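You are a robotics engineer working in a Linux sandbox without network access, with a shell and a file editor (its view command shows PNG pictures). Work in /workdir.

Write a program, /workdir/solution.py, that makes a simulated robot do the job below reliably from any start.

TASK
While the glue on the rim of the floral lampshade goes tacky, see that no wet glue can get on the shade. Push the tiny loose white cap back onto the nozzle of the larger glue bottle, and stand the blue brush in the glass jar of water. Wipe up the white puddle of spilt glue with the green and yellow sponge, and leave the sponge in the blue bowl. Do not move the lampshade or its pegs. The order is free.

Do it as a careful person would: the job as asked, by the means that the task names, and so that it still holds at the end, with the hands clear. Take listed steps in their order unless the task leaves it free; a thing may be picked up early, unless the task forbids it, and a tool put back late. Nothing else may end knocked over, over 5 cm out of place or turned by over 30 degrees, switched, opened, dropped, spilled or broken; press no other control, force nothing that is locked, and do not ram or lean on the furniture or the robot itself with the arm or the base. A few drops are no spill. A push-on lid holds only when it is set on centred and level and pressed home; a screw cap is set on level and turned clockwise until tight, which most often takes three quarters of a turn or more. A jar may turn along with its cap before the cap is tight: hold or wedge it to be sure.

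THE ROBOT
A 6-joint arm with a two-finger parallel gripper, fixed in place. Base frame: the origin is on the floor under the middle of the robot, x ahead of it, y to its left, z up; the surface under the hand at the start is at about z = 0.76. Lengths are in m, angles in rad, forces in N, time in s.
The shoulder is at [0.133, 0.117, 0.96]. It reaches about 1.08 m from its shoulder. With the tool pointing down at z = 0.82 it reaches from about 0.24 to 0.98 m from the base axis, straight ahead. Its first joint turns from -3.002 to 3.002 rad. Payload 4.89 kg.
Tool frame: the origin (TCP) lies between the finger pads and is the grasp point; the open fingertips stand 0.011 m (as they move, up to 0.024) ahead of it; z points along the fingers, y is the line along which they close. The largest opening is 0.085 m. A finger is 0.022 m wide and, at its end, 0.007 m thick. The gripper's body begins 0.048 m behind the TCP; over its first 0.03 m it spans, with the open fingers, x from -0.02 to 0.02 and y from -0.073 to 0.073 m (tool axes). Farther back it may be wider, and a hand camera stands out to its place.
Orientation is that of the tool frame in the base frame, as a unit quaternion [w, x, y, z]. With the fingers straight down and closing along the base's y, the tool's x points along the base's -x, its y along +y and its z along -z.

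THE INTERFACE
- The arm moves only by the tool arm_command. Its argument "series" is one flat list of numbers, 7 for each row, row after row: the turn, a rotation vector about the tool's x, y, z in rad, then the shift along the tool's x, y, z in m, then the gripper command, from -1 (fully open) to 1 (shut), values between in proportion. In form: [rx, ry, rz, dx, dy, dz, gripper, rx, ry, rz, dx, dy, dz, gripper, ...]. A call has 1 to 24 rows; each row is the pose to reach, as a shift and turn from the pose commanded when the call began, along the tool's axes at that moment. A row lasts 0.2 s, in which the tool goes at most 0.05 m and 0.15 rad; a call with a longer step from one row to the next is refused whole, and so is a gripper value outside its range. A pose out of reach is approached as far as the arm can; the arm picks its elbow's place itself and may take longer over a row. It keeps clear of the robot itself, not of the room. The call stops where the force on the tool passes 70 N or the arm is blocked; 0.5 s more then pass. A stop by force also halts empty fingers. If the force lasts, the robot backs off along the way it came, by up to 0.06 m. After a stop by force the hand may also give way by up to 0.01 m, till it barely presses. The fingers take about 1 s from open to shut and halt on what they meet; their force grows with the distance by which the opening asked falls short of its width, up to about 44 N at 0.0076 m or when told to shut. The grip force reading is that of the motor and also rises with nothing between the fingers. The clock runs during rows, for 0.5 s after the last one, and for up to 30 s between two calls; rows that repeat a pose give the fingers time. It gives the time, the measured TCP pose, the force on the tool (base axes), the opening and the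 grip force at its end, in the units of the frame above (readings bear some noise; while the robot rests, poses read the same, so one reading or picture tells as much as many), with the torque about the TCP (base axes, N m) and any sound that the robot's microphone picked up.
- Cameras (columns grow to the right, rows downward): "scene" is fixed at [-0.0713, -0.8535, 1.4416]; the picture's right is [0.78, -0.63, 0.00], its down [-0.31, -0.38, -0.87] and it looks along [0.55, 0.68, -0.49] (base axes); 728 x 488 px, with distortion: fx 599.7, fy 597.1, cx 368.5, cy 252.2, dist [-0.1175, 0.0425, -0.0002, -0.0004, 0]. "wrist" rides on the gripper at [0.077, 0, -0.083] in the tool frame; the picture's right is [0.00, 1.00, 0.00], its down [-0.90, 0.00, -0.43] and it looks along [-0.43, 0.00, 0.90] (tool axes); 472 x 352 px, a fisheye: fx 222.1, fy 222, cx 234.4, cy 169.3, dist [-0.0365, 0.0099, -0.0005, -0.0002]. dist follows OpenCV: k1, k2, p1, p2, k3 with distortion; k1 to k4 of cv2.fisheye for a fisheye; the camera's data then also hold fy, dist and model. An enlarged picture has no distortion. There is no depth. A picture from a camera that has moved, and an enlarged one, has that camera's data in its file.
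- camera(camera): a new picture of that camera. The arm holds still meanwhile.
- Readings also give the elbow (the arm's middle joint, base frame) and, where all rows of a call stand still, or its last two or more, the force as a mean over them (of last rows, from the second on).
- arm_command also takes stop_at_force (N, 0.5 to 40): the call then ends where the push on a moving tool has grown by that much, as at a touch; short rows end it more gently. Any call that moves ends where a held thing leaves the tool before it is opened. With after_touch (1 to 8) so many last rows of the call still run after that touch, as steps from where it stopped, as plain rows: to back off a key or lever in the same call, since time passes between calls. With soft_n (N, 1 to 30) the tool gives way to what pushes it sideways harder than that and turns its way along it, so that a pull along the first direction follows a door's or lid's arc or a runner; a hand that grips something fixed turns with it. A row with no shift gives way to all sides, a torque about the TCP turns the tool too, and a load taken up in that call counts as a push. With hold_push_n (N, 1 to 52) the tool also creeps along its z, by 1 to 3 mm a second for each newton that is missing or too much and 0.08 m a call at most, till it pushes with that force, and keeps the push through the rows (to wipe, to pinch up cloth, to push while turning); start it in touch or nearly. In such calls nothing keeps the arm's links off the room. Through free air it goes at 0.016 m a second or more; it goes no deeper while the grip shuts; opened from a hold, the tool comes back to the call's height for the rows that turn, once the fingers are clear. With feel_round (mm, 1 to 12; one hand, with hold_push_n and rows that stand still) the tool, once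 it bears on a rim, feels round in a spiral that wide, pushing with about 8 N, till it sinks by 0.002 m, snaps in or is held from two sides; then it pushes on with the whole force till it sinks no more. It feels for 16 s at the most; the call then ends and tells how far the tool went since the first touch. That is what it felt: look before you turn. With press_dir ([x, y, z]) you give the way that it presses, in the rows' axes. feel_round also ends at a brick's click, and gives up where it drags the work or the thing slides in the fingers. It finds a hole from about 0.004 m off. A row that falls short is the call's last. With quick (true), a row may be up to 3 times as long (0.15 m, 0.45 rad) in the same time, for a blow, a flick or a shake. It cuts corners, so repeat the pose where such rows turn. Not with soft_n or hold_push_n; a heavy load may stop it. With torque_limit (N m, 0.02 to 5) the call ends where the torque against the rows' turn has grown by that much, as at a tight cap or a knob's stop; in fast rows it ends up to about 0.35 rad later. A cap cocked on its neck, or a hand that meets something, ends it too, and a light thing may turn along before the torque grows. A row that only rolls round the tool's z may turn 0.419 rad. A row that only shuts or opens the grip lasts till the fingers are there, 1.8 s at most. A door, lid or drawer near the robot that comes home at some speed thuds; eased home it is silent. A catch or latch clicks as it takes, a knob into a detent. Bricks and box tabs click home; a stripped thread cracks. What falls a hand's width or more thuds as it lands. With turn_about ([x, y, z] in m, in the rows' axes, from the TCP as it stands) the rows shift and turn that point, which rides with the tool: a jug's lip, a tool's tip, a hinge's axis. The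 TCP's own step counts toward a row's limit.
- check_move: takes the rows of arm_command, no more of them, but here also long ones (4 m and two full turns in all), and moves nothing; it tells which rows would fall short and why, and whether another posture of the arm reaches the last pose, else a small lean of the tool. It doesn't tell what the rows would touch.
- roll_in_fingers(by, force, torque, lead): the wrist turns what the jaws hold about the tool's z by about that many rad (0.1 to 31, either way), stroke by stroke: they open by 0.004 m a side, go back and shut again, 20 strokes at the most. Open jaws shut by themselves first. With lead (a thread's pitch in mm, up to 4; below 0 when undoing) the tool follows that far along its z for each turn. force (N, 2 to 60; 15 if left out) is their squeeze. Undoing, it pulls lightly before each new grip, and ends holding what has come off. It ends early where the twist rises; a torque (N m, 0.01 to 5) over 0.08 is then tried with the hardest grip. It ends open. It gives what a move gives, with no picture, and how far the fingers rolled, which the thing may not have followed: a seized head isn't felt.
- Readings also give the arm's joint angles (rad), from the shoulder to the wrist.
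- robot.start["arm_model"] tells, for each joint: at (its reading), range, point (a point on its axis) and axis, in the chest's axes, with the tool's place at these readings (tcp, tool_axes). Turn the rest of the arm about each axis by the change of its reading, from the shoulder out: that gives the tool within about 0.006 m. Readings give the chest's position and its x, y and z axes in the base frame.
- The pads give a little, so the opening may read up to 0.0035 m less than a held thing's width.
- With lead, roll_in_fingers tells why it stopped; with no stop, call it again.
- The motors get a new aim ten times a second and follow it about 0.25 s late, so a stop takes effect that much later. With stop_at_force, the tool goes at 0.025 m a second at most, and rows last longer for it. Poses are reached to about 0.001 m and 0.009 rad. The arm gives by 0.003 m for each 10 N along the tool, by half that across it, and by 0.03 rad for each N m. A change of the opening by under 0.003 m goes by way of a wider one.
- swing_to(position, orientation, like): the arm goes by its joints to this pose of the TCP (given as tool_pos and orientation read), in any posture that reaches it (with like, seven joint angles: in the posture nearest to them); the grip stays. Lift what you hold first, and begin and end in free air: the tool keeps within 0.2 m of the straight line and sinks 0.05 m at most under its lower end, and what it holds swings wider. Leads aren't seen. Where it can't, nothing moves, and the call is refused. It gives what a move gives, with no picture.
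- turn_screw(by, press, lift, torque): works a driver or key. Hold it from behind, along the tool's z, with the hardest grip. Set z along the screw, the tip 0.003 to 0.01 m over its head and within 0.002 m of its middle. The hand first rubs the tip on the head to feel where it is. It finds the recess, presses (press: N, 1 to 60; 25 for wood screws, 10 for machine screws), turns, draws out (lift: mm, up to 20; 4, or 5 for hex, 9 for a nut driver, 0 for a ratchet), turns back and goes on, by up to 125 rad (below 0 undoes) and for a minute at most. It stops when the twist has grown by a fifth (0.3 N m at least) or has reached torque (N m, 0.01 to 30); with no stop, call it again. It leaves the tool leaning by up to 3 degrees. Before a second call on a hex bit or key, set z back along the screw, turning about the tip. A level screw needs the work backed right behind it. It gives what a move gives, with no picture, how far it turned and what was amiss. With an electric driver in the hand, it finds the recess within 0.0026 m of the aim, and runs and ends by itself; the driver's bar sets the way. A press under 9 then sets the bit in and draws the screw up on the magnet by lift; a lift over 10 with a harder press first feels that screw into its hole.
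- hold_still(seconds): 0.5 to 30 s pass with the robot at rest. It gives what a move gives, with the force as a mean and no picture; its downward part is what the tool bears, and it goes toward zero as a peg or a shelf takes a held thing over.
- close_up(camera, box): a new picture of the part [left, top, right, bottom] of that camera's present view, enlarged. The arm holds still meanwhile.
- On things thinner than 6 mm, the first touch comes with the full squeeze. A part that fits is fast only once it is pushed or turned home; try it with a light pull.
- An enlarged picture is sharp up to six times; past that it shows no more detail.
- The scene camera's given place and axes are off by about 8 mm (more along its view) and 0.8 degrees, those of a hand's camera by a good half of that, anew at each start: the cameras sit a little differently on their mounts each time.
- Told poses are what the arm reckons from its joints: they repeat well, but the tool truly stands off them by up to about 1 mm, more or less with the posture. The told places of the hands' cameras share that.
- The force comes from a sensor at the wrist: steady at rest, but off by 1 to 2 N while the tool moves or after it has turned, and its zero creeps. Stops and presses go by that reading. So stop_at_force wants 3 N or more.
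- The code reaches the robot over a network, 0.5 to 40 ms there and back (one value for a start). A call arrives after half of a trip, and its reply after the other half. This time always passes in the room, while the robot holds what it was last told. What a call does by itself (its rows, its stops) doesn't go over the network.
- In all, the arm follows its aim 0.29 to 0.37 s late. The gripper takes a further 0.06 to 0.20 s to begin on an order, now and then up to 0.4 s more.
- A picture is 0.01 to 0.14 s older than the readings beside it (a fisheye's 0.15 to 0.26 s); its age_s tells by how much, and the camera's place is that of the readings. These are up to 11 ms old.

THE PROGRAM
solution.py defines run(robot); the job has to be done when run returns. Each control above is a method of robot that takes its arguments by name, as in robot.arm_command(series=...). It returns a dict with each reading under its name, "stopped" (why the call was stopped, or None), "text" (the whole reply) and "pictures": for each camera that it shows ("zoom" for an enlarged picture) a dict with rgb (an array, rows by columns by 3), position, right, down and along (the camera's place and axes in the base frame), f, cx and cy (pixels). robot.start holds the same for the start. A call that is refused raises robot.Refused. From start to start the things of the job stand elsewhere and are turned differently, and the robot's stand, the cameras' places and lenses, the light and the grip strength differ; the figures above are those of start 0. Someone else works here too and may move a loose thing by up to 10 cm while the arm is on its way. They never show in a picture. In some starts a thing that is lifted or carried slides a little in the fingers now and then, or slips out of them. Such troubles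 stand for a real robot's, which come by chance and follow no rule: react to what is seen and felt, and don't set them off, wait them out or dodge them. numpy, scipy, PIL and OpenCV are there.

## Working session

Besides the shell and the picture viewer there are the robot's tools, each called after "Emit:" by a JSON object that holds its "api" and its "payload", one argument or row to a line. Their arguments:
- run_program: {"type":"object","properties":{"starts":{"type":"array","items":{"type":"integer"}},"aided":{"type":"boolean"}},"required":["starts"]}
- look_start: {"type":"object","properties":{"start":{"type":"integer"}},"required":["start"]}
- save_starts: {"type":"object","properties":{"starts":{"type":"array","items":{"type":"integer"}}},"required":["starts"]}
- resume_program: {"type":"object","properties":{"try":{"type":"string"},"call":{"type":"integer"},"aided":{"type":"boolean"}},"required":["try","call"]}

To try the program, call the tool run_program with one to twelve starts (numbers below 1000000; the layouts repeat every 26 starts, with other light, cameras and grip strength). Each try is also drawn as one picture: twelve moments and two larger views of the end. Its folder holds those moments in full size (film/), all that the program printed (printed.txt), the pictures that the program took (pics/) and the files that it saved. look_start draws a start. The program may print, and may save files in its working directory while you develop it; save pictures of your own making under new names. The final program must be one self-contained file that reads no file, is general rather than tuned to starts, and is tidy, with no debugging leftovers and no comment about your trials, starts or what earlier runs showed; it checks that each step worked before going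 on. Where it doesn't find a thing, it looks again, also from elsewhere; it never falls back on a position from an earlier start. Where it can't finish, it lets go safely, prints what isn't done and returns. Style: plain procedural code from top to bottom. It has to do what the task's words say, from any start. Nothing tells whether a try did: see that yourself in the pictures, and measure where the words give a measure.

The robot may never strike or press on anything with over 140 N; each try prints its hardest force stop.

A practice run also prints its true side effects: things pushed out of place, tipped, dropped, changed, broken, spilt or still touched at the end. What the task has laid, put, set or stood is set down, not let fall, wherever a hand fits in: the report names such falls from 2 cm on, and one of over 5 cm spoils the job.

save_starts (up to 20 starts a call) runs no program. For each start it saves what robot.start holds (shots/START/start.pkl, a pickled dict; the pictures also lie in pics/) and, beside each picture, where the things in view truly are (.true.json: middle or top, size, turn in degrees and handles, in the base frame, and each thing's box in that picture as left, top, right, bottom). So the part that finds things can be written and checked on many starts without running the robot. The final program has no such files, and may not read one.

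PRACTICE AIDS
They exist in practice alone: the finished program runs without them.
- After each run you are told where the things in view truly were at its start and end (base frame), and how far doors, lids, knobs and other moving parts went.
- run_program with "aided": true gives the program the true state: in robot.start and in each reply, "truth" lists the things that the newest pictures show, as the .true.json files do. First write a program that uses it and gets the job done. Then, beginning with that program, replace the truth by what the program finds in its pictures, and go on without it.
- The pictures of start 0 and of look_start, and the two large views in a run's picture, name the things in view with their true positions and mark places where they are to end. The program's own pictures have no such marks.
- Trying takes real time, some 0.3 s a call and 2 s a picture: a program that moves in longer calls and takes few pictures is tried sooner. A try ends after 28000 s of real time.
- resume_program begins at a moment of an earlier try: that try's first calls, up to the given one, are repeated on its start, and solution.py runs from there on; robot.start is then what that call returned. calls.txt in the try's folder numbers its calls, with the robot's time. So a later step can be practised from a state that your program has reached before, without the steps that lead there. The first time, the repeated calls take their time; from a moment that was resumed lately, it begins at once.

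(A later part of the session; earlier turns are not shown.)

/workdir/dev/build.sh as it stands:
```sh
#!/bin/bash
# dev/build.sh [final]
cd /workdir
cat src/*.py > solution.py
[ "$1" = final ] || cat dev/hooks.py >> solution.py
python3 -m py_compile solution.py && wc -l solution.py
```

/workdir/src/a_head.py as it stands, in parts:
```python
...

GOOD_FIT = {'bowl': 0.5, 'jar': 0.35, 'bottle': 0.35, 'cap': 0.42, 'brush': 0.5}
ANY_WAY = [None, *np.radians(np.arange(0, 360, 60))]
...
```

```bash
cd /workdir; cat src/j_look.py src/k_jobs.py
```

```text
# ---------------------------------------------------------------- looking

def look_over_table(robot):
    """Takes a pair of pictures at each stop of a round high above the table."""
    pics = []
    for x, y, yaw, tilt in ROUND:
        stop = np.array([x, y, 1.16, yaw, tilt])
        pair = [shifted(stop, side * axes(stop)[:, 1]) for side in (-0.025, 0.025)]
        for pose in sorted(pair, key=lambda pose: np.linalg.norm(pose[:3] - state['pose'][:3])):
            if 'fixed' not in state:
                move(robot, pose)
            elif clearance(pose[None], tool_spheres())[0] > 0.02:
                travel(robot, pose)
            else:
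                continue
            pics.append(photo(robot))
    return pics


def look_at(robot, name, point, distance, earlier=()):
    """Takes a picture of the point from a free place with a clear line of sight, and from a new side."""
    sideways = 0.09 if state['held'] and state['held']['name'] == 'sponge' else 0.04
    offset = np.array([sideways, 0, distance - 0.083])
    poses = pose_for(point, offset, *combinations(YAWS, (0.0, -0.35, -0.7)).T)
    sight = np.c_[np.linspace(EYE, offset, 12)[1:-1], np.full(10, -0.002)]
    costs = rate(poses, np.vstack([tool_spheres(), sight]), [name], 0) + np.abs(poses[:, 4] + 0.35)
    for pic in earlier:
        costs += 3 * np.exp(-wrap(poses[:, 3] - pic['pose'][3]) ** 2)
    travel(robot, choose(robot, poses, costs, 0))
    return photo(robot)


def measure(robot, name):
    """Looks closely at the thing from two sides; tells whether it is where it was thought to be."""
    points, zooms = surface(name), []
    for _ in range(2):
        try:
            pic = look_at(robot, name, np.r_[points.mean(0)[:2], points[:, 2].max() - 0.02], 0.24, zooms)
        except NoRoom:
            return False
        zooms.append(enlarge(robot, pic, points, 0.025))
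    return refine(zooms, name)


def search(robot, name):
    """Looks for a thing round the place where it was last, then all over the table."""
    old = {name: things.pop(name)} if name in things else {}
    last = state['last'][name] = old[name]['at'] if old else state['last'].get(name)
    for near in [False] if last is None else [True, False]:
        pics = []
        for _ in range(3 * near):
            pics.append(look_at(robot, name, np.r_[last[:2], TABLE + 0.05], 0.36, pics))
        for guess in spot(pics or look_over_table(robot), name, around(last, 0.22) if near else AREA)[:3]:
            things[name] = guess
            if name == 'puddle' or measure(robot, name):
                return
            del things[name]
    things.update(old)
    raise Setback(f'the {name} was not found')


def locate(robot, name):
    if name not in things or not measure(robot, name):
        search(robot, name)


def hover_over(robot, name, plan, lift):
    """Hovers `lift` above the planned pose until a fresh look at the thing bears the plan out; gives that pose."""
    if name not in things:
        search(robot, name)
    borne_out = False
    for _ in range(6):
        pose = plan(robot, lift)
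        travel(robot, shifted(pose, lift * UP))
        if borne_out:
            return pose
        before = things[name]['at']
        if not refine([enlarge(robot, photo(robot), surface(name), 0.025)], name):
            locate(robot, name)
        borne_out = np.linalg.norm(things[name]['at'] - before) < 0.008
    raise Setback(f'the {name} could not be made out from close by')


def confirm(robot, name, slack):
    """A last look before the fingers close or open: the thing must still be where the hand has come for it."""
    before = dict(things[name])
    found = refine([photo(robot)], name)
    if not found or np.linalg.norm(things[name]['at'] - before['at']) > slack:
        things[name] = before
        raise Setback(f'the {name} is not where it was')
# ---------------------------------------------------------------- taking and letting go

def branches(yaw, period):
    """All the yaws that look the same as this one."""
    yaws = yaw + period * np.arange(-6, 7)
    return yaws[(yaws > YAWS[0]) & (yaws < YAWS[-1])]


def in_hand(thing, pose):
    """The thing's foot and axis in the tool frame, once the fingers have centred it."""
    frame = axes(pose)
    return {'at': ((thing['at'] - pose[..., :3])[..., None, :] @ frame)[..., 0, :] * (1, 0, 1),
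            'axis': unit(thing['axis'] @ frame * (1, 0, 1))}


def upright_poses(held, place):
    """The poses that hold a thing upright with its foot at this place."""
    return pose_for(place, held['at'], YAWS, np.arctan2(held['axis'][0], -held['axis'][2]))


def close_on(robot, name, opening, least, most):
    """Grips the thing and checks by the width that it is between the fingers."""
    confirm(robot, name, 0.012)
    width = set_fingers(robot, opening)
    if not least < width < most:
        raise Setback(f'the fingers missed the {name}')
    state['held'] = dict(in_hand(things.pop(name), measured()[0]), name=name, least=least, taken=state['pose'])


def let_go(robot):
    set_fingers(robot, max(state['reply']['grip_width'] + 0.022, 0.03))
    state['held'] = None


def put_back(robot):
    """Sets what the hand holds down where it was taken."""
    held = state['held']
    travel(robot, shifted(held['taken'], 0.06 * UP))
    touch(robot, held['taken'], 3)
    let_go(robot)
    state['last'][held['name']] = held['taken'][:3]
    move(robot, shifted(held['taken'], 0.08 * UP))


# ---------------------------------------------------------------- the puddle and the sponge

def plan_sponge_grasp(robot, lift):
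    sponge = things['sponge']
    yaw, askew, along, aside = combinations(branches(np.arctan2(*sponge['axis'][1::-1]), np.pi), (0, -0.1, 0.1),
                                            (0, -0.008, 0.008, -0.016, 0.016), (0, -0.003, 0.003)).T
    poses = pose_for(sponge['at'] + 0.032 * UP, np.c_[along, aside, 0 * along], yaw + askew, 0.0)
    costs = 15 * np.abs(askew) + 200 * np.abs(along) + 400 * np.abs(aside)
    return choose(robot, poses, costs + rate(poses, hand_spheres(state['opening']), ['sponge'], lift), lift)


def take_sponge(robot):
    set_fingers(robot, 0.076)
    pose = hover_over(robot, 'sponge', plan_sponge_grasp, 0.10)
    move(robot, shifted(pose, 0.03 * UP))
    if touch(robot, pose, 6, 0.005):
        raise Setback('the fingers met something on their way down round the sponge')
    close_on(robot, 'sponge', 0.045, 0.0456, 0.055)
    move(robot, shifted(pose, 0.06 * UP))


def plan_wiping(robot, glue):
    """A loop of poses that rubs the sponge over as much of the glue as there is room for."""
    middle, loops, costs = np.r_[glue[:, :2].mean(0), TABLE + 0.031], [], []
    sponge = state['held']['at'] * (1, 0, 0)
    spots = combinations(np.arange(-0.072, 0.073, 0.008), np.arange(-0.072, 0.073, 0.008), (0,))
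    for yaw in YAWS[::2]:
        frame = axes(np.array([0, 0, 0, yaw, 0]))
        local = ((glue - middle) @ frame)[:, :2]
        centre, half = (local.max(0) + local.min(0)) / 2, np.maximum(np.ptp(local, axis=0) / 2 - (0.032, 0.010), (0.004, 0.02))
        corners = centre + half * np.array([(0, 0), (1, -1), (1, 1), (-1, 1), (-1, -1), (0, 0)])
        wanted = np.concatenate([np.linspace(a, b, 12) for a, b in zip(corners, corners[1:])])
        poses = pose_for(middle + spots @ frame.T, sponge, np.full(len(spots), yaw), 0.0)
        gaps = clearance(poses, tool_spheres(), down=True)
        free = gaps > 0.008
        if free.any():
            apart, nearest = cKDTree(spots[free, :2]).query(wanted)
            path = np.where(apart[:, None] < 0.006, wanted, spots[free, :2][nearest])
            missed = cKDTree(path / (0.04, 0.024)).query(local / (0.04, 0.024), p=np.inf)[0] > 1
            loops.append(pose_for(middle + path @ frame[:, :2].T, sponge, np.full(len(path), yaw), 0.0))
            costs.append(60 * missed.mean() - 100 * min(gaps[free][nearest].min(), 0.025))
    if not loops:
        raise NoRoom('there is no room for the sponge at the puddle')
    first = choose(robot, np.array([loop[0] for loop in loops]), np.array(costs), 0.05)
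    return next(loop for loop in loops if np.array_equal(loop[0], first))


def rub(robot, glue):
    """Sets the sponge on the glue, lets it soak, and rubs it round slowly under a light push."""
    loop = plan_wiping(robot, glue)
    travel(robot, shifted(loop[0], 0.05 * UP))
    move(robot, shifted(loop[0], 0.028 * UP))
    if not touch(robot, shifted(loop[0], -0.006 * UP), 3):
        raise Setback('the sponge did not meet the table')
    loop[:, 2] = max(state['pose'][2] - 0.006, TABLE + 0.026)
    move(robot, loop[0], 0.002)
    note(robot.hold_still(seconds=4))
    lengths = np.r_[0, np.cumsum(np.linalg.norm(np.diff(loop, axis=0), axis=1))]
    even = np.column_stack([np.interp(np.arange(0, lengths[-1], 0.004), lengths, part) for part in loop.T])
    stopped = follow(robot, np.tile(even, (3, 1)))
    if stopped:
        raise Setback(f'the wiping ended early: {stopped}')
    move(robot, shifted(state['pose'], 0.06 * UP), 0.02)


def glue_left(robot):
    """The pale specks and smears on the wood where the puddle was."""
    puddle = things['puddle']
    zoom = enlarge(robot, look_at(robot, 'puddle', puddle['at'], 0.28), puddle['glue'], 0.035)
    cells = grid(around(puddle['at'], 0.11), 0.001)
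    pale, seen = sample(zoom, tint(zoom, 'pale'), cells)
    near = cKDTree(puddle['glue']).query(cells, distance_upper_bound=0.03)[0] < 0.025
    near &= seen & (state['clutter'].query(cells, distance_upper_bound=0.02)[0] > 0.015)
    return cells[near & (cv2.GaussianBlur(pale, (0, 0), 0.8) > np.percentile(pale[near], 30) + 0.8)]


def wipe_puddle(robot):
    if 'puddle' not in things:
        search(robot, 'puddle')
    if not state['held']:
        take_sponge(robot)
    puddle = things['puddle']
    for _ in range(3):
        rub(robot, puddle.get('left', puddle['glue']))
        puddle['left'] = glue_left(robot)
        if len(puddle['left']) < 4:
            return
    raise Setback('there is still glue on the table')


def plan_sponge_release(robot, lift):
    yaw, tilt = combinations(YAWS, (0.0, -0.1, -0.2, -0.3)).T
    poses = pose_for(things['bowl']['at'] + 0.02 * UP, (state['held']['at'][0], 0, 0.016), yaw, tilt)
    return choose(robot, poses, rate(poses, hand_spheres(0.07), ['bowl'], lift) - 15 * tilt, lift)


def leave_sponge(robot):
    if not state['held']:
        take_sponge(robot)
    pose = hover_over(robot, 'bowl', plan_sponge_release, 0.075)
    move(robot, shifted(pose, 0.055 * UP))
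    touch(robot, shifted(pose, -0.002 * UP), 3, 0.005)
    confirm(robot, 'bowl', 0.015)
    let_go(robot)
    move(robot, shifted(pose, 0.10 * UP))
    cells = grid(around(things['bowl']['at'], 0.02), 0.002, TABLE + 0.045)
    pic = photo(robot)
    if np.mean((top_view([pic], 'pale', cells) > 0.3) & (top_view([pic], 'blue', cells) < 0.6)) < 0.6:
        state['last']['sponge'] = things['bowl']['at']
        raise Setback('the sponge does not show in the bowl')


# ---------------------------------------------------------------- the cap and the brush

def destination(name):
    """Where the foot of the cap or of the brush is to end, and the thing that takes it."""
    holder, height = ('bottle', 0.159) if name == 'cap' else ('jar', 0.005)
    return things[holder]['at'] + height * UP, holder


def plan_pinch(robot, name, lift):
    """A grasp of the cap or the brush that leaves room for the hand both here and where the thing is to go."""
    thing, (place, holder) = things[name], destination(name)
    if thing['axis'][2] > 0.5:
        yaw, tilt, along = combinations(YAWS, np.radians(np.arange(-30, 31, 10)), (0,)).T
        bite, floor, costs = np.array([0, 0, 0.018]), 0.003, 3 * np.abs(tilt)
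    else:
        yaw, askew, tilt, along = combinations(branches(np.arctan2(*thing['axis'][1::-1]), np.pi), (0, -0.2, 0.2),
                                               np.radians([-50, -40, -30, -20, 10, 20, 30, 40, 50]), PINCHED_AT[name]).T
        yaw, bite, floor = yaw + askew, np.outer(np.sign(tilt), (-0.009, 0, 0)) + (0, 0, 0.022), 0.001
        costs = 3 * np.abs(tilt - 0.7) + 30 * np.abs(along - PINCHED_AT[name][0]) + 20 * np.abs(askew)
    poses = pose_for(thing['at'] + np.outer(along, thing['axis']), bite, yaw, tilt)
    poses[:, 2] = TABLE + floor + 0.024 * np.cos(tilt) + 0.011 * np.abs(np.sin(tilt))
    costs += rate(poses, hand_spheres(state['opening']), [name], lift)
    later = {}
    for i in np.flatnonzero(np.isfinite(costs)):
        held = in_hand(thing, poses[i])
        kind = tuple(np.round(np.r_[held['at'], held['axis']], 3))
        if kind not in later:
            ends = upright_poses(held, place)
            room = rate(ends, hand_spheres(0.03), [name] + [holder] * (name == 'cap'), RAISED_BY[name])
            later[kind] = room.min() if abs(ends[0, 4]) < 1.45 else np.inf
        costs[i] += later[kind]
    return choose(robot, poses, costs, lift)


def pinch(robot, name, least, most):
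    set_fingers(robot, 0.036)
    pose = hover_over(robot, name, lambda robot, lift: plan_pinch(robot, name, lift), 0.07)
    upright = things[name]['axis'][2] > 0.5
    move(robot, shifted(pose, (0.03 if upright else 0.016) * UP))
    if touch(robot, shifted(pose, (0 if upright else -0.005) * UP), 4, 0.004 if upright else 0.002):
        if state['pose'][2] > pose[2] + 0.003:
            raise Setback(f'the fingers met something on their way down round the {name}')
        pose[2] = state['pose'][2] + 0.001
    move(robot, pose)
    close_on(robot, name, 0.0, least, most)
    move(robot, shifted(pose, 0.06 * UP), 0.03)


def plan_delivery(robot, lift):
    held = state['held']
    place, holder = destination(held['name'])
    poses = upright_poses(held, place)
    return choose(robot, poses, rate(poses, hand_spheres(0.03), [holder] * (holder == 'bottle'), lift), lift)


def set_cap_on(robot):
    """Lowers the held cap over the nozzle, pushes it down and lets it go."""
    pose = hover_over(robot, 'bottle', plan_delivery, RAISED_BY['cap'])
    move(robot, shifted(pose, 0.028 * UP))
    note(robot.hold_still(seconds=0.5))
    pose = shifted(pose, (state['pose'] - measured()[0])[:3] * (1, 1, 0))
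    move(robot, shifted(pose, 0.028 * UP))
    state['heard'] = ''
    if not touch(robot, shifted(pose, -0.008 * UP), 4, 0.002):
        raise Setback('the cap did not meet the nozzle')
    if state['pose'][2] > pose[2] + 0.012:
        raise Setback('the cap met the nozzle off centre')
    touch(robot, shifted(state['pose'], -0.016 * UP), 22, 0.001)
    move(robot, shifted(state['pose'], 0.001 * UP))
    let_go(robot)
    move(robot, shifted(pose, 0.06 * UP))
    things['cap'] = {'at': destination('cap')[0], 'axis': UP}


def plan_press(robot, lift):
    yaw, tilt = combinations(YAWS, (0.0, -0.15, -0.3)).T
    poses = pose_for(destination('cap')[0] + SHAPES['cap'][-1][0] * UP, (0, 0, 0.024), yaw, tilt)
    return choose(robot, poses, rate(poses, hand_spheres(0.0), ['cap', 'bottle'], lift) - 15 * tilt, lift)


def press_cap(robot):
    """Presses a cap that sits loose on the nozzle home with the shut fingertips."""
    set_fingers(robot, 0.0)
    pose = hover_over(robot, 'bottle', plan_press, 0.04)
    there = touch(robot, shifted(pose, -0.005 * UP), 4, 0.002)
    if there:
        touch(robot, shifted(state['pose'], -0.018 * UP), 25, 0.001)
    move(robot, shifted(pose, 0.05 * UP), 0.02)
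    if not there:
        state['last']['cap'] = things.pop('cap')['at']
        raise Setback('the cap is not on the nozzle')


def cap_bottle(robot):
    if 'cap' not in things or things['cap']['at'][2] < TABLE + 0.1:
        if not state['held']:
            locate(robot, 'bottle')
            pinch(robot, 'cap', 0.011, 0.018)
        set_cap_on(robot)
    if 'snap' not in state['heard']:
        press_cap(robot)
    if 'snap' not in state['heard']:
        raise Setback('the cap did not snap home')


def brush_in_jar(robot):
    """Looks from three sides for the handle above the jar's rim, and keeps how it leans."""
    jar, pics = things['jar']['at'], []
    for _ in range(3):
        pics.append(look_at(robot, 'brush', jar + 0.12 * UP, 0.27, pics))
    cells = grid(around(jar, 0.06), 0.001, TABLE + 0.125)
    handle = cells[ndimage.maximum_filter(top_view(pics, 'blue', cells, 0), 2) > 0.3]
    if len(handle):
        foot = jar + 0.008 * UP - 0.4 * (handle.mean(0) - jar) * (1, 1, 0)
        things['brush'] = {'at': foot, 'axis': unit(handle.mean(0) - foot)}
    return len(handle) > 0


def stand_brush(robot):
    if 'jar' not in things:
        search(robot, 'jar')
    if not state['held']:
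        pinch(robot, 'brush', 0.004, 0.011)
    pose = hover_over(robot, 'jar', plan_delivery, RAISED_BY['brush'])
    if touch(robot, shifted(pose, 0.02 * UP), 3, 0.005):
        raise Setback('the brush met something on its way into the jar')
    if touch(robot, shifted(pose, -0.006 * UP), 3, 0.002):
        move(robot, shifted(state['pose'], 0.001 * UP))
    confirm(robot, 'jar', 0.012)
    let_go(robot)
    move(robot, shifted(state['pose'], 0.06 * UP - 0.07 * axes(pose)[:, 2]), 0.02)
    state['last']['brush'] = things['jar']['at']
    if not brush_in_jar(robot):
        raise Setback('the brush does not show in the jar')


# ---------------------------------------------------------------- the whole job

def survey(robot):
    move(robot, np.r_[state['pose'][:2], 1.16, 0, 0])
    pics = look_over_table(robot)
    calibrate(pics)
    pics = [prepare(pic) for pic in pics]
    balance_colours(pics)
    for name in ('bottle', 'jar', 'bowl', 'sponge', 'brush', 'cap', 'puddle'):
        for guess in spot(pics, name)[:1]:
            things[name] = guess
    map_obstacles(pics)


def recover(robot):
    """Brings the hand back into free air; a thing that has left the fingers is to be looked for below them."""
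    note(robot.hold_still(seconds=1))
    held = state['held']
    if held and state['reply']['grip_width'] < held['least']:
        state['last'][held['name']] = state['pose'][:3] + state['frame'] @ (held['at'] / 2)
        state['held'] = None
    if not state['held']:
        set_fingers(robot, max(state['opening'], 0.036))
    rise = 0.11 if state['held'] and state['held']['name'] == 'brush' else 0.06
    follow(robot, line(state['pose'], shifted(state['pose'], np.clip(1.06 - state['pose'][2], 0, rise) * UP), 0.02))


def attempt(robot, step, times):
    """Tries a step until it works; tells whether it did."""
    for _ in range(times):
        try:
            step(robot)
            return True
        except (Setback, robot.Refused) as setback:
            print(f'{step.__name__}: {setback}'[:110])
            recover(robot)
    return False


def run(robot):
    state.update(arm=measure_arm(robot.start), reply=robot.start, pose=np.zeros(5), opening=WIDE, heard='',
                 mount=np.zeros(6), held=None, last={})
    state['pose'], state['frame'] = measured()
    survey(robot)
    for step, tool in ((wipe_puddle, 'sponge'), (leave_sponge, 'sponge'), (cap_bottle, 'cap'), (stand_brush, 'brush')):
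        if state['held'] and state['held']['name'] != tool and not attempt(robot, put_back, 2):
            let_go(robot)
        if not attempt(robot, step, 5):
            print('NOT DONE', step.__name__)
    if state['held']:
        attempt(robot, put_back, 2)
    travel(robot, np.r_[0.5, -0.3, 1.16, 0, 0])
```

```bash
cd /workdir; cat dev/hooks.py dev/edit.py dev/env.py dev/lg.sh; ls runs | tail -30; nproc; free -g
```

```text
# ======================= development hooks (not part of the final program)
import pickle as _pickle, time as _time, traceback as _tb
_TN = {'bowl': 'water bowl', 'jar': 'brush jar', 'bottle': 'large glue bottle', 'cap': 'nozzle cap', 'sponge': 'sponge', 'brush': 'glue brush'}
_D = {'truth': {}, 'records': [], 'pics': [], 'zooms': [], 'photos': [], 'last': {}, 'inhand': None}
_LOG = open('log.txt', 'w')
def _log(*a):
    print('%6.1f' % state['reply'].get('t', 0), *a, file=_LOG, flush=True)
def _r(v, k=1000): return np.round(np.asarray(v, float) * k, 1).tolist()
def _slim(p): return {k: v for k, v in p.items() if k in ('position', 'right', 'down', 'along', 'f', 'cx', 'cy', 'fy', 'dist', 'model', 'rgb', 'pose', 'hand')}
class _Robot:
    def __init__(s, r): s._r = r; s.start = r.start; s.Refused = r.Refused; s.n = 0
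    def __getattr__(s, n):
        f = getattr(s._r, n)
        def g(**k):
            r = f(**k); s.n += 1
            if n == 'arm_command':
                _log('  #%d rows %d' % (s.n, len(k['series']) // 7), r['tool_pos'], 'F', r['contact_force'], 'w', r['grip_width'], 'gf', r['gripper_force'], (r['stopped'] or '')[:150], r.get('heard') or '')
            if n == 'check_move' and 'would fall short' in r: _log('   short', str(r['would fall short'])[:200])
            for t in r.get('truth') or []:
                _D['truth'][t['name']] = t
                c = np.array(t['centre']); held = state.get('held')
                if held and _TN[held['name']] == t['name']:
                    _D['last'].pop(t['name'], None); continue
                if t['name'] in _TN.values() or t['name'] in ('tucking tool', 'double-sided tape roll', 'floral lampshade', 'lampshade kit box'):
                    o = _D['last'].get(t['name'])
                    if o is None or np.linalg.norm(o - c) > 0.0025:
                        if o is not None: _log('    MOVED', t['name'], o.tolist(), '->', t['centre'], 'yaw', t.get('yaw'), 'tilt', t.get('tilt'), 'call', s.n, n)
                        _D['last'][t['name']] = c
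            return r
        return g
_print = print
def print(*a, **k):
    _print(*a, **k)
    if not k: _log('!!', *a)
def _err(name):
    t = _D['truth'].get(_TN.get(name)); th = things.get(name)
    if not t or not th: return ''
    mid = th['at'] + (SHAPES[name][-1][0] / 2 * th['axis'] if name in ('cap', 'brush') else 0)
    return 'err %s' % _r((mid - t['centre'])[:2])
_fit_round = fit_round
def fit_round(*a, **k):
    r = _fit_round(*a, **k); state['fits'] = r['fits']; return r
_enlarge = enlarge
def enlarge(robot, *a, **k):
    z = _enlarge(robot, *a, **k)
    _D['zooms'].append(dict(_slim(z), n=robot.n, truth=dict(_D['truth']), held=state['held'] and dict(state['held']))); return z
_photo = photo
def photo(robot):
    z = _photo(robot)
    held = state['held']
    if held:
        t = _D['truth'].get(_TN[held['name']]); p, R = measured()
        if t:
            mid = held['at'] + (SHAPES[held['name']][-1][0] / 2 * held['axis'] if held['name'] != 'sponge' else 0.016 * np.array([0, 0, -1]))
            _log('    in hand', held['name'], 'off', _r(R.T @ (np.array(t['centre']) - p[:3]) - mid), 'tilt', t.get('tilt'), 'yaw', t.get('yaw'), 'hand', np.round(np.degrees(p[3:])).tolist(), 'n', robot.n)
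    if held and held['name'] == 'cap' and state['pose'][2] > 0.95: _D['photos'].append(dict(_slim(z), n=robot.n, truth=dict(_D['truth']), held=dict(held))); enlarge(robot, z, state['pose'][:3] + 0.012 * state['frame'][:, 2], 0.025)
    elif 'fixed' in state: _D['photos'].append(dict(_slim(z), n=robot.n, truth=dict(_D['truth']), held=held and dict(held)))
    return z
_refine = refine
def refine(zooms, name, *a, **k):
    before = dict(things[name]); state['fits'] = None; t = _time.process_time()
    ok = _refine(zooms, name, *a, **k)
    _log('refine', name, len(zooms), ok, None if state['fits'] is None else np.round(state['fits'], 2), _err(name), 'pose', np.round(state['pose'], 2).tolist(), 'cpu %.1f' % (_time.process_time() - t))
    _D['records'].append(dict(name=name, zooms=[_slim(z) for z in zooms], before=before, after=dict(things[name]), ok=ok, truth=dict(_D['truth']), held=state['held'] and dict(state['held'])))
    return ok
def _wrap(fn, show=None):
    f = globals()[fn]
    def g(*a, **k):
        t = _time.process_time()
        _log('>', fn, *[x for x in a if isinstance(x, (str, int, float))])
        r = f(*a, **k)
        if show: _log('<', fn, show(r), 'cpu %.1f' % (_time.process_time() - t))
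        return r
    g.__name__ = fn; globals()[fn] = g
for _f in ('search', 'measure', 'rub', 'wipe_puddle', 'cap_bottle', 'stand_brush', 'close_on', 'let_go', 'recover', 'leave_sponge', 'press_cap', 'put_back', 'confirm'): _wrap(_f)
_wrap('glue_left', len); _wrap('brush_in_jar', lambda r: (r, 'brush' in things and _err('brush')))
_wrap('choose', lambda p: '%s gap %s' % (np.round(p, 3).tolist(), ''))
_wrap('calibrate', lambda e: '%s res %.2f' % (_r(state['mount']), e * 1000))
_map = map_obstacles
def map_obstacles(pics):
    _map(pics); _D['pics'] = [_slim(p) for p in pics]; _D['truth0'] = dict(_D['truth'])
    _log('things', {n: (round(float(t['score']), 2), _err(n)) for n, t in things.items()})
_run = run
def run(robot):
    try:
        _run(_Robot(robot))
    except Exception:
        print(_tb.format_exc()[-600:]); _log(_tb.format_exc())
    _pickle.dump(dict(start=robot.start, pics=_D['pics'], truth=_D.get('truth0'), records=_D['records'], zooms=_D['zooms'], photos=_D['photos'], mount=state['mount'], gain=state.get('gain')), open('data.pkl', 'wb'))
def sub(path, old, new, count=1):
    s=open(path).read(); assert old in s, (path, old[:60]); open(path,'w').write(s.replace(old,new,count))
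def between(path, start, end, new):
    s=open(path).read(); i=s.index(start); j=s.index(end,i+1) if end else len(s); open(path,'w').write(s[:i]+new+s[j:])
"""exec this: loads src parts, gives data(pattern) generator with calibrated pics"""
import glob, pickle, os, time, sys
sys.path.insert(0,'/workdir/dev')
from ld import grid as sheet
for _f in sorted(glob.glob('/workdir/src/*.py')): exec(compile(open(_f).read(),_f,'exec'))
def data(pat, only=None):
    for d in sorted(glob.glob(pat),key=lambda s:int(s.split('start')[-1])):
        s=int(d.split('start')[-1])
        if only and s not in only: continue
        D=pickle.load(open(d+'/data.pkl','rb')); state.clear(); things.clear(); state['held']=None; state['last']={}
        state['arm']=measure_arm(D['start'])
        for p in D['pics']:
            if 'pose' not in p:
                R=p['R']; p['pose']=np.r_[p['p'],np.arctan2(-R[0,1],R[1,1]),np.arctan2(R[2,0],-R[2,2])]; p['width']=0.085
            if 'hand' not in p: p['hand']=hand_spheres(p['width'])[:-2]
        if 'mount' in D and int(d.split('/')[-1][:3])>16: state['mount']=D['mount']
        elif os.path.exists(d+'/mount2.npy'): state['mount']=np.load(d+'/mount2.npy')
        else:
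            state['mount']=np.zeros(6); t=time.time(); e=calibrate([prepare(p) for p in D['pics']]); np.save(d+'/mount2.npy',state['mount'])
            print('calibrated',s,np.round(state['mount']*1000,1),'%.2f'%(e*1000),'%.1fs'%(time.time()-t))
        for p in D['pics']: prepare(p)
        yield s,D
def turbo(v,lo,hi):
    return cv2.applyColorMap(np.clip((v-lo)/(hi-lo)*255,0,255).astype(np.uint8),cv2.COLORMAP_TURBO)[...,::-1].copy()
class Fake:
    class Refused(Exception): pass
    def check_move(s,series): return {}
def world(pat, only=None, fresh=False):
    for d in sorted(glob.glob(pat),key=lambda s:int(s.split('start')[-1])):
        if only and int(d.split('start')[-1]) not in only: continue
        for s,D in data(d):
            pics=D['pics']; balance_colours(pics)
            if os.path.exists(d+'/world.pkl') and not fresh:
                things.update(pickle.load(open(d+'/world.pkl','rb'))[1])
            else:
                for name in ('bottle','jar','bowl','sponge','brush','cap','puddle'):
                    for g in spot(pics,name)[:1]: things[name]=g
                pickle.dump((None,dict(things)),open(d+'/world.pkl','wb'))
            map_obstacles(pics)
            state.update(pose=np.array([0.5,-0.4,1.1,0,0.]),opening=0.036,reply={'grip_width':0.036}); state['frame']=axes(state['pose'])
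            yield s,D
#!/bin/bash
# dev/lg.sh run_folder [width]: short log
grep -v ' #\|choose\|> close_on\|> let_go\|> glue_left\|calibrate' runs/$1/log.txt | sed 's/np.float64//g; s/ pose \[/ @[/' | cut -c1-${2:-150}
012_start43
012_start48
012_start5
012_start8
013_start1
013_start25
013_start4
013_start48
013_start5
013_start8
014_start0
015_start0
016_start1
016_start24
016_start4
016_start52
017_start1
017_start10
017_start22
017_start24
017_start25
017_start4
017_start5
017_start8
018_start2
018_start24
018_start25
018_start3
018_start6
018_start7
2
               total        used        free      shared  buff/cache   available
Mem:               3           0           3           0           0           3
Swap:              0           0           0
```

```bash
cd /workdir; sed -i "s/'jar': 0.35, 'bottle': 0.35/'jar': 0.42, 'bottle': 0.35/" src/a_head.py; dev/build.sh; df -h /workdir | tail -1; du -sh runs
```

```text
1249 solution.py
/dev/vda        252G  3.1G   79G   4% /
1.6G	runs
```

Emit:
{"api": "run_program", "payload": {
  "starts": [24,3,9,11,12,13,14,15],
  "aided": true
}}

```text
start 24: the program ran to its end; ended at 316 s after 233 calls; force stops 0; side effects: none; picture: runs/019_start24/film.png
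truly, at the start (base frame, m): glue nozzle middle [0.616, -0.559, 0.919], turned -10.0 degrees; glue brush middle [0.306, -0.235, 0.764], turned -81.0 degrees; brush jar middle [0.503, -0.303, 0.805], turned -91.0 degrees; sponge middle [0.52, -0.53, 0.776]; water bowl middle [0.337, -0.791, 0.783], turned -134.0 degrees
truly, at the end (base frame, m): glue nozzle middle [0.616, -0.559, 0.919], turned -10.0 degrees; glue brush middle [0.501, -0.302, 0.858], turned 60.0 degrees; brush jar middle [0.503, -0.303, 0.805], turned -91.0 degrees; sponge middle [0.338, -0.792, 0.79]; water bowl middle [0.337, -0.791, 0.783], turned -134.0 degrees; nozzle cap middle [0.616, -0.559, 0.934], turned -94.0 degrees; double-sided tape roll middle [0.6, -0.23, 0.766], turned -90.0 degrees; tucking tool middle [0.586, -0.431, 0.765], turned -65.0 degrees; large glue bottle middle [0.616, -0.559, 0.834], turned -10.0 degrees
truly, parts that move: kit box lid turns from 0 (shut) to 170 (open) degrees: 0 at the start, 0 to 0 on the way, 0 at the end; lamp switch turns from -11 (shut) to 11 (open) degrees: -11 at the start, -11 to -11 on the way, -11 at the end; peg lever turns from 0 (shut) to 15 (open) degrees: 7.3 at the start, 7.3 to 7.3 on the way, 7.3 at the end; peg lever turns from 0 (shut) to 15 (open) degrees: 7.3 at the start, 7.3 to 7.3 on the way, 7.3 at the end; peg lever turns from 0 (shut) to 15 (open) degrees: 7.3 at the start, 7.3 to 7.3 on the way, 7.3 at the end; peg lever turns from 0 (shut) to 15 (open) degrees: 7.3 at the start, 7.3 to 7.3 on the way, 7.3 at the end; peg lever turns from 0 (shut) to 15 (open) degrees: 7.3 at the start, 7.3 to 7.3 on the way, 7.3 at the end; peg lever turns from 0 (shut) to 15 (open) degrees: -0 at the start, -0 to -0 on the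 way, -0 at the end

start 3: the program ran to its end; ended at 303 s after 233 calls; force stops 0; side effects: none; picture: runs/019_start3/film.png
truly, at the start (base frame, m): glue nozzle middle [0.789, -0.344, 0.919], turned 1.0 degrees; glue brush middle [0.307, -0.224, 0.764], turned -83.0 degrees; brush jar middle [0.536, -0.279, 0.805], turned 154.0 degrees; sponge middle [0.57, -0.48, 0.776]; water bowl middle [0.39, -0.634, 0.783], turned 124.0 degrees; double-sided tape roll middle [0.65, -0.18, 0.766], turned -90.0 degrees; lining panel middle [0.635, 0.0, 0.76], turned -86.0 degrees; tucking tool middle [0.636, -0.382, 0.765], turned -65.0 degrees
truly, at the end (base frame, m): glue nozzle middle [0.787, -0.343, 0.919], turned 1.0 degrees; glue brush middle [0.525, -0.296, 0.846], turned 62.0 degrees; brush jar middle [0.536, -0.279, 0.805], turned 154.0 degrees; sponge middle [0.391, -0.636, 0.79]; water bowl middle [0.39, -0.634, 0.783], turned 124.0 degrees; nozzle cap middle [0.787, -0.343, 0.934], turned -92.0 degrees; tucking tool middle [0.636, -0.382, 0.765], turned -65.0 degrees; double-sided tape roll middle [0.65, -0.18, 0.766], turned -90.0 degrees; large glue bottle middle [0.787, -0.343, 0.834], turned 1.0 degrees
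truly, parts that move: kit box lid turns from 0 (shut) to 170 (open) degrees: 0 at the start, 0 to 0 on the way, 0 at the end; peg lever turns from 0 (shut) to 15 (open) degrees: 7.3 at the start, 7.3 to 7.3 on the way, 7.3 at the end; peg lever turns from 0 (shut) to 15 (open) degrees: 7.3 at the start, 7.3 to 7.3 on the way, 7.3 at the end; peg lever turns from 0 (shut) to 15 (open) degrees: 7.3 at the start, 7.3 to 7.3 on the way, 7.3 at the end; peg lever turns from 0 (shut) to 15 (open) degrees: 7.3 at the start, 7.3 to 7.3 on the way, 7.3 at the end; peg lever turns from 0 (shut) to 15 (open) degrees: -0 at the start, -0 to -0 on the way, -0 at the end; lamp switch turns from -11 (shut) to 11 (open) degrees: -11 at the start, -11 to -11 on the way, -11 at the end; peg lever turns from 0 (shut) to 15 (open) degrees: 7.3 at the start, 7.3 to 7.3 on the way, 7.3 at the end

start 9: the program ran to its end; ended at 684 s after 620 calls; force stops 0; side effects: none; picture: runs/019_start9/film.png
truly, at the start (base frame, m): glue nozzle middle [0.755, -0.223, 0.919], turned -150.0 degrees; glue brush middle [0.301, -0.412, 0.764], turned 125.0 degrees; brush jar middle [0.56, -0.27, 0.805], turned -90.0 degrees; sponge middle [0.57, -0.48, 0.776]; water bowl middle [0.355, -0.607, 0.783], turned -114.0 degrees
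truly, at the end (base frame, m): glue nozzle middle [0.754, -0.222, 0.919], turned -150.0 degrees; glue brush middle [0.569, -0.288, 0.846], turned 123.0 degrees; brush jar middle [0.56, -0.27, 0.805], turned -90.0 degrees; sponge middle [0.355, -0.608, 0.79]; water bowl middle [0.355, -0.607, 0.783], turned -114.0 degrees; nozzle cap middle [0.754, -0.222, 0.934], turned -89.0 degrees; tucking tool middle [0.636, -0.381, 0.765], turned -65.0 degrees; large glue bottle middle [0.754, -0.222, 0.834], turned -150.0 degrees; double-sided tape roll middle [0.65, -0.18, 0.766], turned -90.0 degrees
truly, parts that move: kit box lid turns from 0 (shut) to 170 (open) degrees: 0 at the start, 0 to 0 on the way, 0 at the end; peg lever turns from 0 (shut) to 15 (open) degrees: 7.3 at the start, 7.3 to 7.3 on the way, 7.3 at the end; peg lever turns from 0 (shut) to 15 (open) degrees: 7.3 at the start, 7.3 to 7.3 on the way, 7.3 at the end; peg lever turns from 0 (shut) to 15 (open) degrees: -0 at the start, -0 to -0 on the way, -0 at the end; peg lever turns from 0 (shut) to 15 (open) degrees: -0 at the start, -0 to -0 on the way, -0 at the end; peg lever turns from 0 (shut) to 15 (open) degrees: 7.3 at the start, 7.3 to 7.3 on the way, 7.3 at the end; peg lever turns from 0 (shut) to 15 (open) degrees: 7.3 at the start, -0 to 7.3 on the way, 7.3 at the end; lamp switch turns from -11 (shut) to 11 (open) degrees: -11 at the start, -11 to -11 on the way, -11 at the end
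stand_brush: the brush does not show in the jar
stand_brush: the brush was not found
stand_brush: the brush was not found
stand_brush: the brush was not found
stand_brush: the brush was not found
NOT DONE stand_brush

start 11: the program ran to its end; ended at 298 s after 224 calls; force stops 0; side effects: none; picture: runs/019_start11/film.png
truly, at the start (base frame, m): glue nozzle middle [0.674, -0.331, 0.919], turned 95.0 degrees; glue brush middle [0.288, -0.423, 0.764], turned -96.0 degrees; brush jar middle [0.56, -0.32, 0.805], turned -90.0 degrees; sponge middle [0.538, -0.551, 0.776]; water bowl middle [0.441, -0.771, 0.783], turned 136.0 degrees; tucking tool middle [0.636, -0.431, 0.765], turned -65.0 degrees; large glue bottle middle [0.674, -0.331, 0.834], turned 95.0 degrees
truly, at the end (base frame, m): glue nozzle middle [0.675, -0.33, 0.919], turned 95.0 degrees; glue brush middle [0.558, -0.344, 0.855], turned 90.0 degrees; brush jar middle [0.56, -0.32, 0.805], turned -90.0 degrees; sponge middle [0.44, -0.772, 0.79]; water bowl middle [0.441, -0.771, 0.783], turned 136.0 degrees; nozzle cap middle [0.675, -0.33, 0.934], turned -90.0 degrees; large glue bottle middle [0.675, -0.33, 0.834], turned 95.0 degrees; double-sided tape roll middle [0.65, -0.23, 0.766], turned -90.0 degrees; tucking tool middle [0.636, -0.431, 0.765], turned -65.0 degrees
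truly, parts that move: peg lever turns from 0 (shut) to 15 (open) degrees: 7.3 at the start, 7.3 to 7.3 on the way, 7.3 at the end; peg lever turns from 0 (shut) to 15 (open) degrees: 7.3 at the start, 7.3 to 7.3 on the way, 7.3 at the end; peg lever turns from 0 (shut) to 15 (open) degrees: 7.3 at the start, 7.3 to 7.3 on the way, 7.3 at the end; kit box lid turns from 0 (shut) to 170 (open) degrees: 0 at the start, 0 to 0 on the way, 0 at the end; peg lever turns from 0 (shut) to 15 (open) degrees: 7.3 at the start, 7.3 to 7.3 on the way, 7.3 at the end; lamp switch turns from -11 (shut) to 11 (open) degrees: -11 at the start, -11 to -11 on the way, -11 at the end; peg lever turns from 0 (shut) to 15 (open) degrees: -0 at the start, -0 to -0 on the way, -0 at the end; peg lever turns from 0 (shut) to 15 (open) degrees: -0 at the start, -0 to -0 on the way, -0 at the end

start 12: the program ran to its end; ended at 290 s after 223 calls; force stops 0; side effects: none; picture: runs/019_start12/film.png
truly, at the start (base frame, m): glue nozzle middle [0.759, -0.31, 0.919], turned -130.0 degrees; glue brush middle [0.309, -0.513, 0.764], turned 76.0 degrees; brush jar middle [0.535, -0.344, 0.805], turned 172.0 degrees; sponge middle [0.712, -0.558, 0.776]; water bowl middle [0.392, -0.746, 0.783], turned -17.0 degrees
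truly, at the end (base frame, m): glue nozzle middle [0.76, -0.31, 0.919], turned -130.0 degrees; glue brush middle [0.529, -0.363, 0.846], turned 78.0 degrees; brush jar middle [0.535, -0.344, 0.805], turned 172.0 degrees; sponge middle [0.392, -0.747, 0.79]; water bowl middle [0.392, -0.746, 0.783], turned -17.0 degrees; nozzle cap middle [0.76, -0.31, 0.934], turned -120.0 degrees; large glue bottle middle [0.76, -0.31, 0.834], turned -130.0 degrees; tucking tool middle [0.636, -0.381, 0.765], turned -65.0 degrees; double-sided tape roll middle [0.65, -0.18, 0.766], turned -90.0 degrees
truly, parts that move: kit box lid turns from 0 (shut) to 170 (open) degrees: 0 at the start, 0 to 0 on the way, 0 at the end; peg lever turns from 0 (shut) to 15 (open) degrees: 7.3 at the start, 7.3 to 7.3 on the way, 7.3 at the end; peg lever turns from 0 (shut) to 15 (open) degrees: 7.3 at the start, 7.3 to 7.3 on the way, 7.3 at the end; peg lever turns from 0 (shut) to 15 (open) degrees: 7.3 at the start, 7.3 to 7.3 on the way, 7.3 at the end; peg lever turns from 0 (shut) to 15 (open) degrees: 7.3 at the start, 7.3 to 7.3 on the way, 7.3 at the end; peg lever turns from 0 (shut) to 15 (open) degrees: -0 at the start, -0 to -0 on the way, -0 at the end; lamp switch turns from -11 (shut) to 11 (open) degrees: -11 at the start, -11 to -11 on the way, -11 at the end; peg lever turns from 0 (shut) to 15 (open) degrees: 7.3 at the start, 7.3 to 7.3 on the way, 7.3 at the end

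start 13: the program ran to its end; ended at 326 s after 254 calls; force stops 0; side effects: none; picture: runs/019_start13/film.png
truly, at the start (base frame, m): glue nozzle middle [0.753, -0.235, 0.919], turned -33.0 degrees; glue brush middle [0.427, -0.11, 0.764], turned -161.0 degrees; brush jar middle [0.56, -0.27, 0.805], turned -90.0 degrees; sponge middle [0.57, -0.48, 0.776]; water bowl middle [0.461, -0.751, 0.783], turned 144.0 degrees; double-sided tape roll middle [0.65, -0.18, 0.766], turned -90.0 degrees; large glue bottle middle [0.753, -0.235, 0.834], turned -33.0 degrees; tucking tool middle [0.636, -0.382, 0.765], turned -65.0 degrees; lining panel middle [0.635, 0.0, 0.76], turned -86.0 degrees
truly, at the end (base frame, m): glue nozzle middle [0.753, -0.234, 0.919], turned -33.0 degrees; glue brush middle [0.537, -0.277, 0.854], turned 15.0 degrees; brush jar middle [0.56, -0.27, 0.805], turned -90.0 degrees; sponge middle [0.462, -0.753, 0.79]; water bowl middle [0.461, -0.751, 0.783], turned 144.0 degrees; nozzle cap middle [0.753, -0.234, 0.934], turned -65.0 degrees; large glue bottle middle [0.753, -0.234, 0.834], turned -33.0 degrees; tucking tool middle [0.636, -0.382, 0.765], turned -65.0 degrees; double-sided tape roll middle [0.65, -0.18, 0.766], turned -90.0 degrees
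truly, parts that move: kit box lid turns from 0 (shut) to 170 (open) degrees: 0 at the start, 0 to 0 on the way, 0 at the end; peg lever turns from 0 (shut) to 15 (open) degrees: 7.3 at the start, 7.3 to 7.3 on the way, 7.3 at the end; peg lever turns from 0 (shut) to 15 (open) degrees: 7.3 at the start, 7.3 to 7.3 on the way, 7.3 at the end; peg lever turns from 0 (shut) to 15 (open) degrees: 7.3 at the start, 7.3 to 7.3 on the way, 7.3 at the end; peg lever turns from 0 (shut) to 15 (open) degrees: 7.3 at the start, 7.3 to 7.3 on the way, 7.3 at the end; peg lever turns from 0 (shut) to 15 (open) degrees: -0 at the start, -0 to -0 on the way, -0 at the end; lamp switch turns from -11 (shut) to 11 (open) degrees: -11 at the start, -11 to -11 on the way, -11 at the end; peg lever turns from 0 (shut) to 15 (open) degrees: 7.3 at the start, 7.3 to 7.3 on the way, 7.3 at the end
stand_brush: the brush is not where it was

start 14: the program ran to its end; ended at 313 s after 226 calls; force stops 0; side effects: none; picture: runs/019_start14/film.png
truly, at the start (base frame, m): glue nozzle middle [0.745, -0.338, 0.919], turned 18.0 degrees; glue brush middle [0.349, -0.361, 0.764], turned -49.0 degrees; brush jar middle [0.56, -0.27, 0.805], turned -90.0 degrees; sponge middle [0.558, -0.496, 0.776]; water bowl middle [0.352, -0.64, 0.783], turned 10.0 degrees; light bulb middle [0.865, 0.1, 1.087], turned -90.0 degrees; shade ring middle [0.865, 0.1, 1.03], turned -90.0 degrees; lining panel middle [0.635, 0.0, 0.76], turned -86.0 degrees; double-sided tape roll middle [0.65, -0.18, 0.766], turned -90.0 degrees; swing tag middle [0.61, 0.19, 0.76], turned -10.0 degrees; lamp switch middle [0.815, 0.1, 0.796], turned to -11.0 degrees (shut -11.0, open 11.0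)
truly, at the end (base frame, m): glue nozzle middle [0.743, -0.338, 0.919], turned 18.0 degrees; glue brush middle [0.561, -0.269, 0.858], turned -146.0 degrees; brush jar middle [0.56, -0.27, 0.805], turned -90.0 degrees; sponge middle [0.352, -0.641, 0.79]; water bowl middle [0.352, -0.64, 0.783], turned 10.0 degrees; nozzle cap middle [0.743, -0.338, 0.934], turned -90.0 degrees; large glue bottle middle [0.743, -0.338, 0.834], turned 18.0 degrees; tucking tool middle [0.636, -0.381, 0.765], turned -65.0 degrees; double-sided tape roll middle [0.65, -0.18, 0.766], turned -90.0 degrees
truly, parts that move: lamp switch turns from -11 (shut) to 11 (open) degrees: -11 at the start, -11 to -11 on the way, -11 at the end; kit box lid turns from 0 (shut) to 170 (open) degrees: 0 at the start, 0 to 0 on the way, 0 at the end; peg lever turns from 0 (shut) to 15 (open) degrees: 7.3 at the start, 7.3 to 7.3 on the way, 7.3 at the end; peg lever turns from 0 (shut) to 15 (open) degrees: 7.3 at the start, 7.3 to 7.3 on the way, 7.3 at the end; peg lever turns from 0 (shut) to 15 (open) degrees: 7.3 at the start, 7.3 to 7.3 on the way, 7.3 at the end; peg lever turns from 0 (shut) to 15 (open) degrees: -0 at the start, -0 to -0 on the way, -0 at the end; peg lever turns from 0 (shut) to 15 (open) degrees: -0 at the start, -0 to -0 on the way, -0 at the end; peg lever turns from 0 (shut) to 15 (open) degrees: 7.3 at the start, 7.3 to 7.3 on the way, 7.3 at the end

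start 15: the program ran to its end; ended at 297 s after 224 calls; force stops 0; side effects: none; picture: runs/019_start15/film.png
truly, at the start (base frame, m): glue nozzle middle [0.771, -0.423, 0.919], turned 42.0 degrees; glue brush middle [0.382, -0.215, 0.764], turned -160.0 degrees; brush jar middle [0.56, -0.32, 0.805], turned -90.0 degrees; sponge middle [0.57, -0.53, 0.776]; water bowl middle [0.367, -0.562, 0.783], turned 53.0 degrees
truly, at the end (base frame, m): glue nozzle middle [0.771, -0.422, 0.919], turned 42.0 degrees; glue brush middle [0.536, -0.325, 0.854], turned 15.0 degrees; brush jar middle [0.56, -0.32, 0.805], turned -90.0 degrees; sponge middle [0.368, -0.563, 0.79]; water bowl middle [0.367, -0.562, 0.783], turned 53.0 degrees; nozzle cap middle [0.771, -0.422, 0.934], turned -90.0 degrees; double-sided tape roll middle [0.65, -0.23, 0.766], turned -90.0 degrees; tucking tool middle [0.636, -0.431, 0.765], turned -65.0 degrees; large glue bottle middle [0.771, -0.422, 0.834], turned 42.0 degrees
truly, parts that move: peg lever turns from 0 (shut) to 15 (open) degrees: 7.3 at the start, 7.3 to 7.3 on the way, 7.3 at the end; peg lever turns from 0 (shut) to 15 (open) degrees: 7.3 at the start, 7.3 to 7.3 on the way, 7.3 at the end; peg lever turns from 0 (shut) to 15 (open) degrees: 7.3 at the start, 7.3 to 7.3 on the way, 7.3 at the end; peg lever turns from 0 (shut) to 15 (open) degrees: 7.3 at the start, 7.3 to 7.3 on the way, 7.3 at the end; kit box lid turns from 0 (shut) to 170 (open) degrees: 0 at the start, 0 to 0 on the way, 0 at the end; peg lever turns from 0 (shut) to 15 (open) degrees: 7.3 at the start, 7.3 to 7.3 on the way, 7.3 at the end; lamp switch turns from -11 (shut) to 11 (open) degrees: -11 at the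 start, -11 to -11 on the way, -11 at the end; peg lever turns from 0 (shut) to 15 (open) degrees: -0 at the start, -0 to -0 on the way, -0 at the end
```

```bash
cd /workdir; dev/lg.sh 019_start9 | head -70
```

```text
  77.6 things {'bottle': (0.28, 'err [-1.5, 0.1]'), 'jar': (0.43, 'err [-0.6, 1.0]'), 'bowl': (0.71, 'err [-0.0, 0.3]'), 'sponge': (-0.01, 'err [-0.0,
  77.6 > wipe_puddle
 111.7 refine sponge 1 True None err [1.0, 1.0] @[0.57, -0.48, 0.89, -1.57, 0.0] cpu 0.0
 115.7 > confirm sponge 0.012
 116.7 refine sponge 1 True None err [2.0, 3.0] @[0.57, -0.48, 0.79, -1.57, 0.0] cpu 0.0
 119.2 > rub
 174.6     in hand sponge off [-3.3, -0.5, 4.5] tilt None yaw None hand [-90.0, -20.0] n 119
 174.6 < glue_left 0 cpu 0.1
 174.6 > leave_sponge
 177.8     in hand sponge off [-3.5, -0.2, 4.4] tilt None yaw None hand [-90.0, -0.0] n 124
 177.8 refine bowl 1 True [0.91] err [0.7, 0.6] @[0.35, -0.61, 0.87, -1.57, 0.0] cpu 0.3
 183.7 > confirm bowl 0.015
 184.7     in hand sponge off [-3.0, 0.4, 1.5] tilt None yaw None hand [-90.0, -0.0] n 132
 184.7 refine bowl 1 True [0.9] err [0.9, 0.4] @[0.36, -0.61, 0.81, -1.57, -0.0] cpu 0.2
 188.5 > cap_bottle
 188.5 > measure bottle
 198.1 refine bottle 2 True [0.62 0.78] err [0.0, 1.2] @[0.74, -0.23, 1.08, 0.26, -0.35] cpu 0.8
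 203.7 refine cap 1 True [0.88] err [-0.9, 1.6] @[0.7, -0.45, 0.86, 0.26, 0.0] cpu 0.4
 209.0 > confirm cap 0.012
 210.0 refine cap 1 True [0.9] err [-0.8, 1.8] @[0.7, -0.45, 0.79, 0.26, 0.0] cpu 0.3
 216.9     in hand cap off [0.1, 0.5, 0.0] tilt 0 yaw -90.0 hand [15.0, 0.0] n 165
 216.9 refine bottle 1 True [0.86] err [-0.9, 1.8] @[0.76, -0.22, 0.99, 0.26, 0.01] cpu 0.4
 233.4 > stand_brush
 240.0 refine brush 1 True [0.85] err [1.0, 0.6] @[0.32, -0.44, 0.86, -0.96, 0.52] cpu 0.3
 248.0 > confirm brush 0.012
 249.0 refine brush 1 True [0.82] err [0.2, 2.2] @[0.32, -0.44, 0.79, -0.96, 0.52] cpu 0.3
 257.5     in hand brush off [-2.3, -0.3, -0.4] tilt 90 yaw 177.0 hand [-60.0, -60.0] n 199
 257.5 refine jar 1 True [0.73] err [-0.2, 1.8] @[0.55, -0.25, 1.01, -1.05, -1.05] cpu 0.3
 268.1 > confirm jar 0.012
 269.1     in hand brush off [-1.4, 0.4, -0.8] tilt 90 yaw 166.0 hand [-60.0, -60.0] n 208
 269.1 refine jar 1 True [0.7] err [0.1, 1.3] @[0.55, -0.25, 0.9, -1.05, -1.04] cpu 0.2
 272.4 > brush_in_jar
 288.1 < brush_in_jar (False, False) cpu 0.3
 288.1 !! stand_brush: the brush does not show in the jar
 288.1 > recover
 291.5 > stand_brush
 291.5 > search brush
 382.6 !! stand_brush: the brush was not found
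 382.6 > recover
 387.1 > stand_brush
 387.1 > search brush
 478.9 !! stand_brush: the brush was not found
 478.9 > recover
 483.5 > stand_brush
 483.5 > search brush
 578.1 !! stand_brush: the brush was not found
 578.1 > recover
 582.7 > stand_brush
 582.7 > search brush
 675.4 !! stand_brush: the brush was not found
 675.4 > recover
 680.0 !! NOT DONE stand_brush
```

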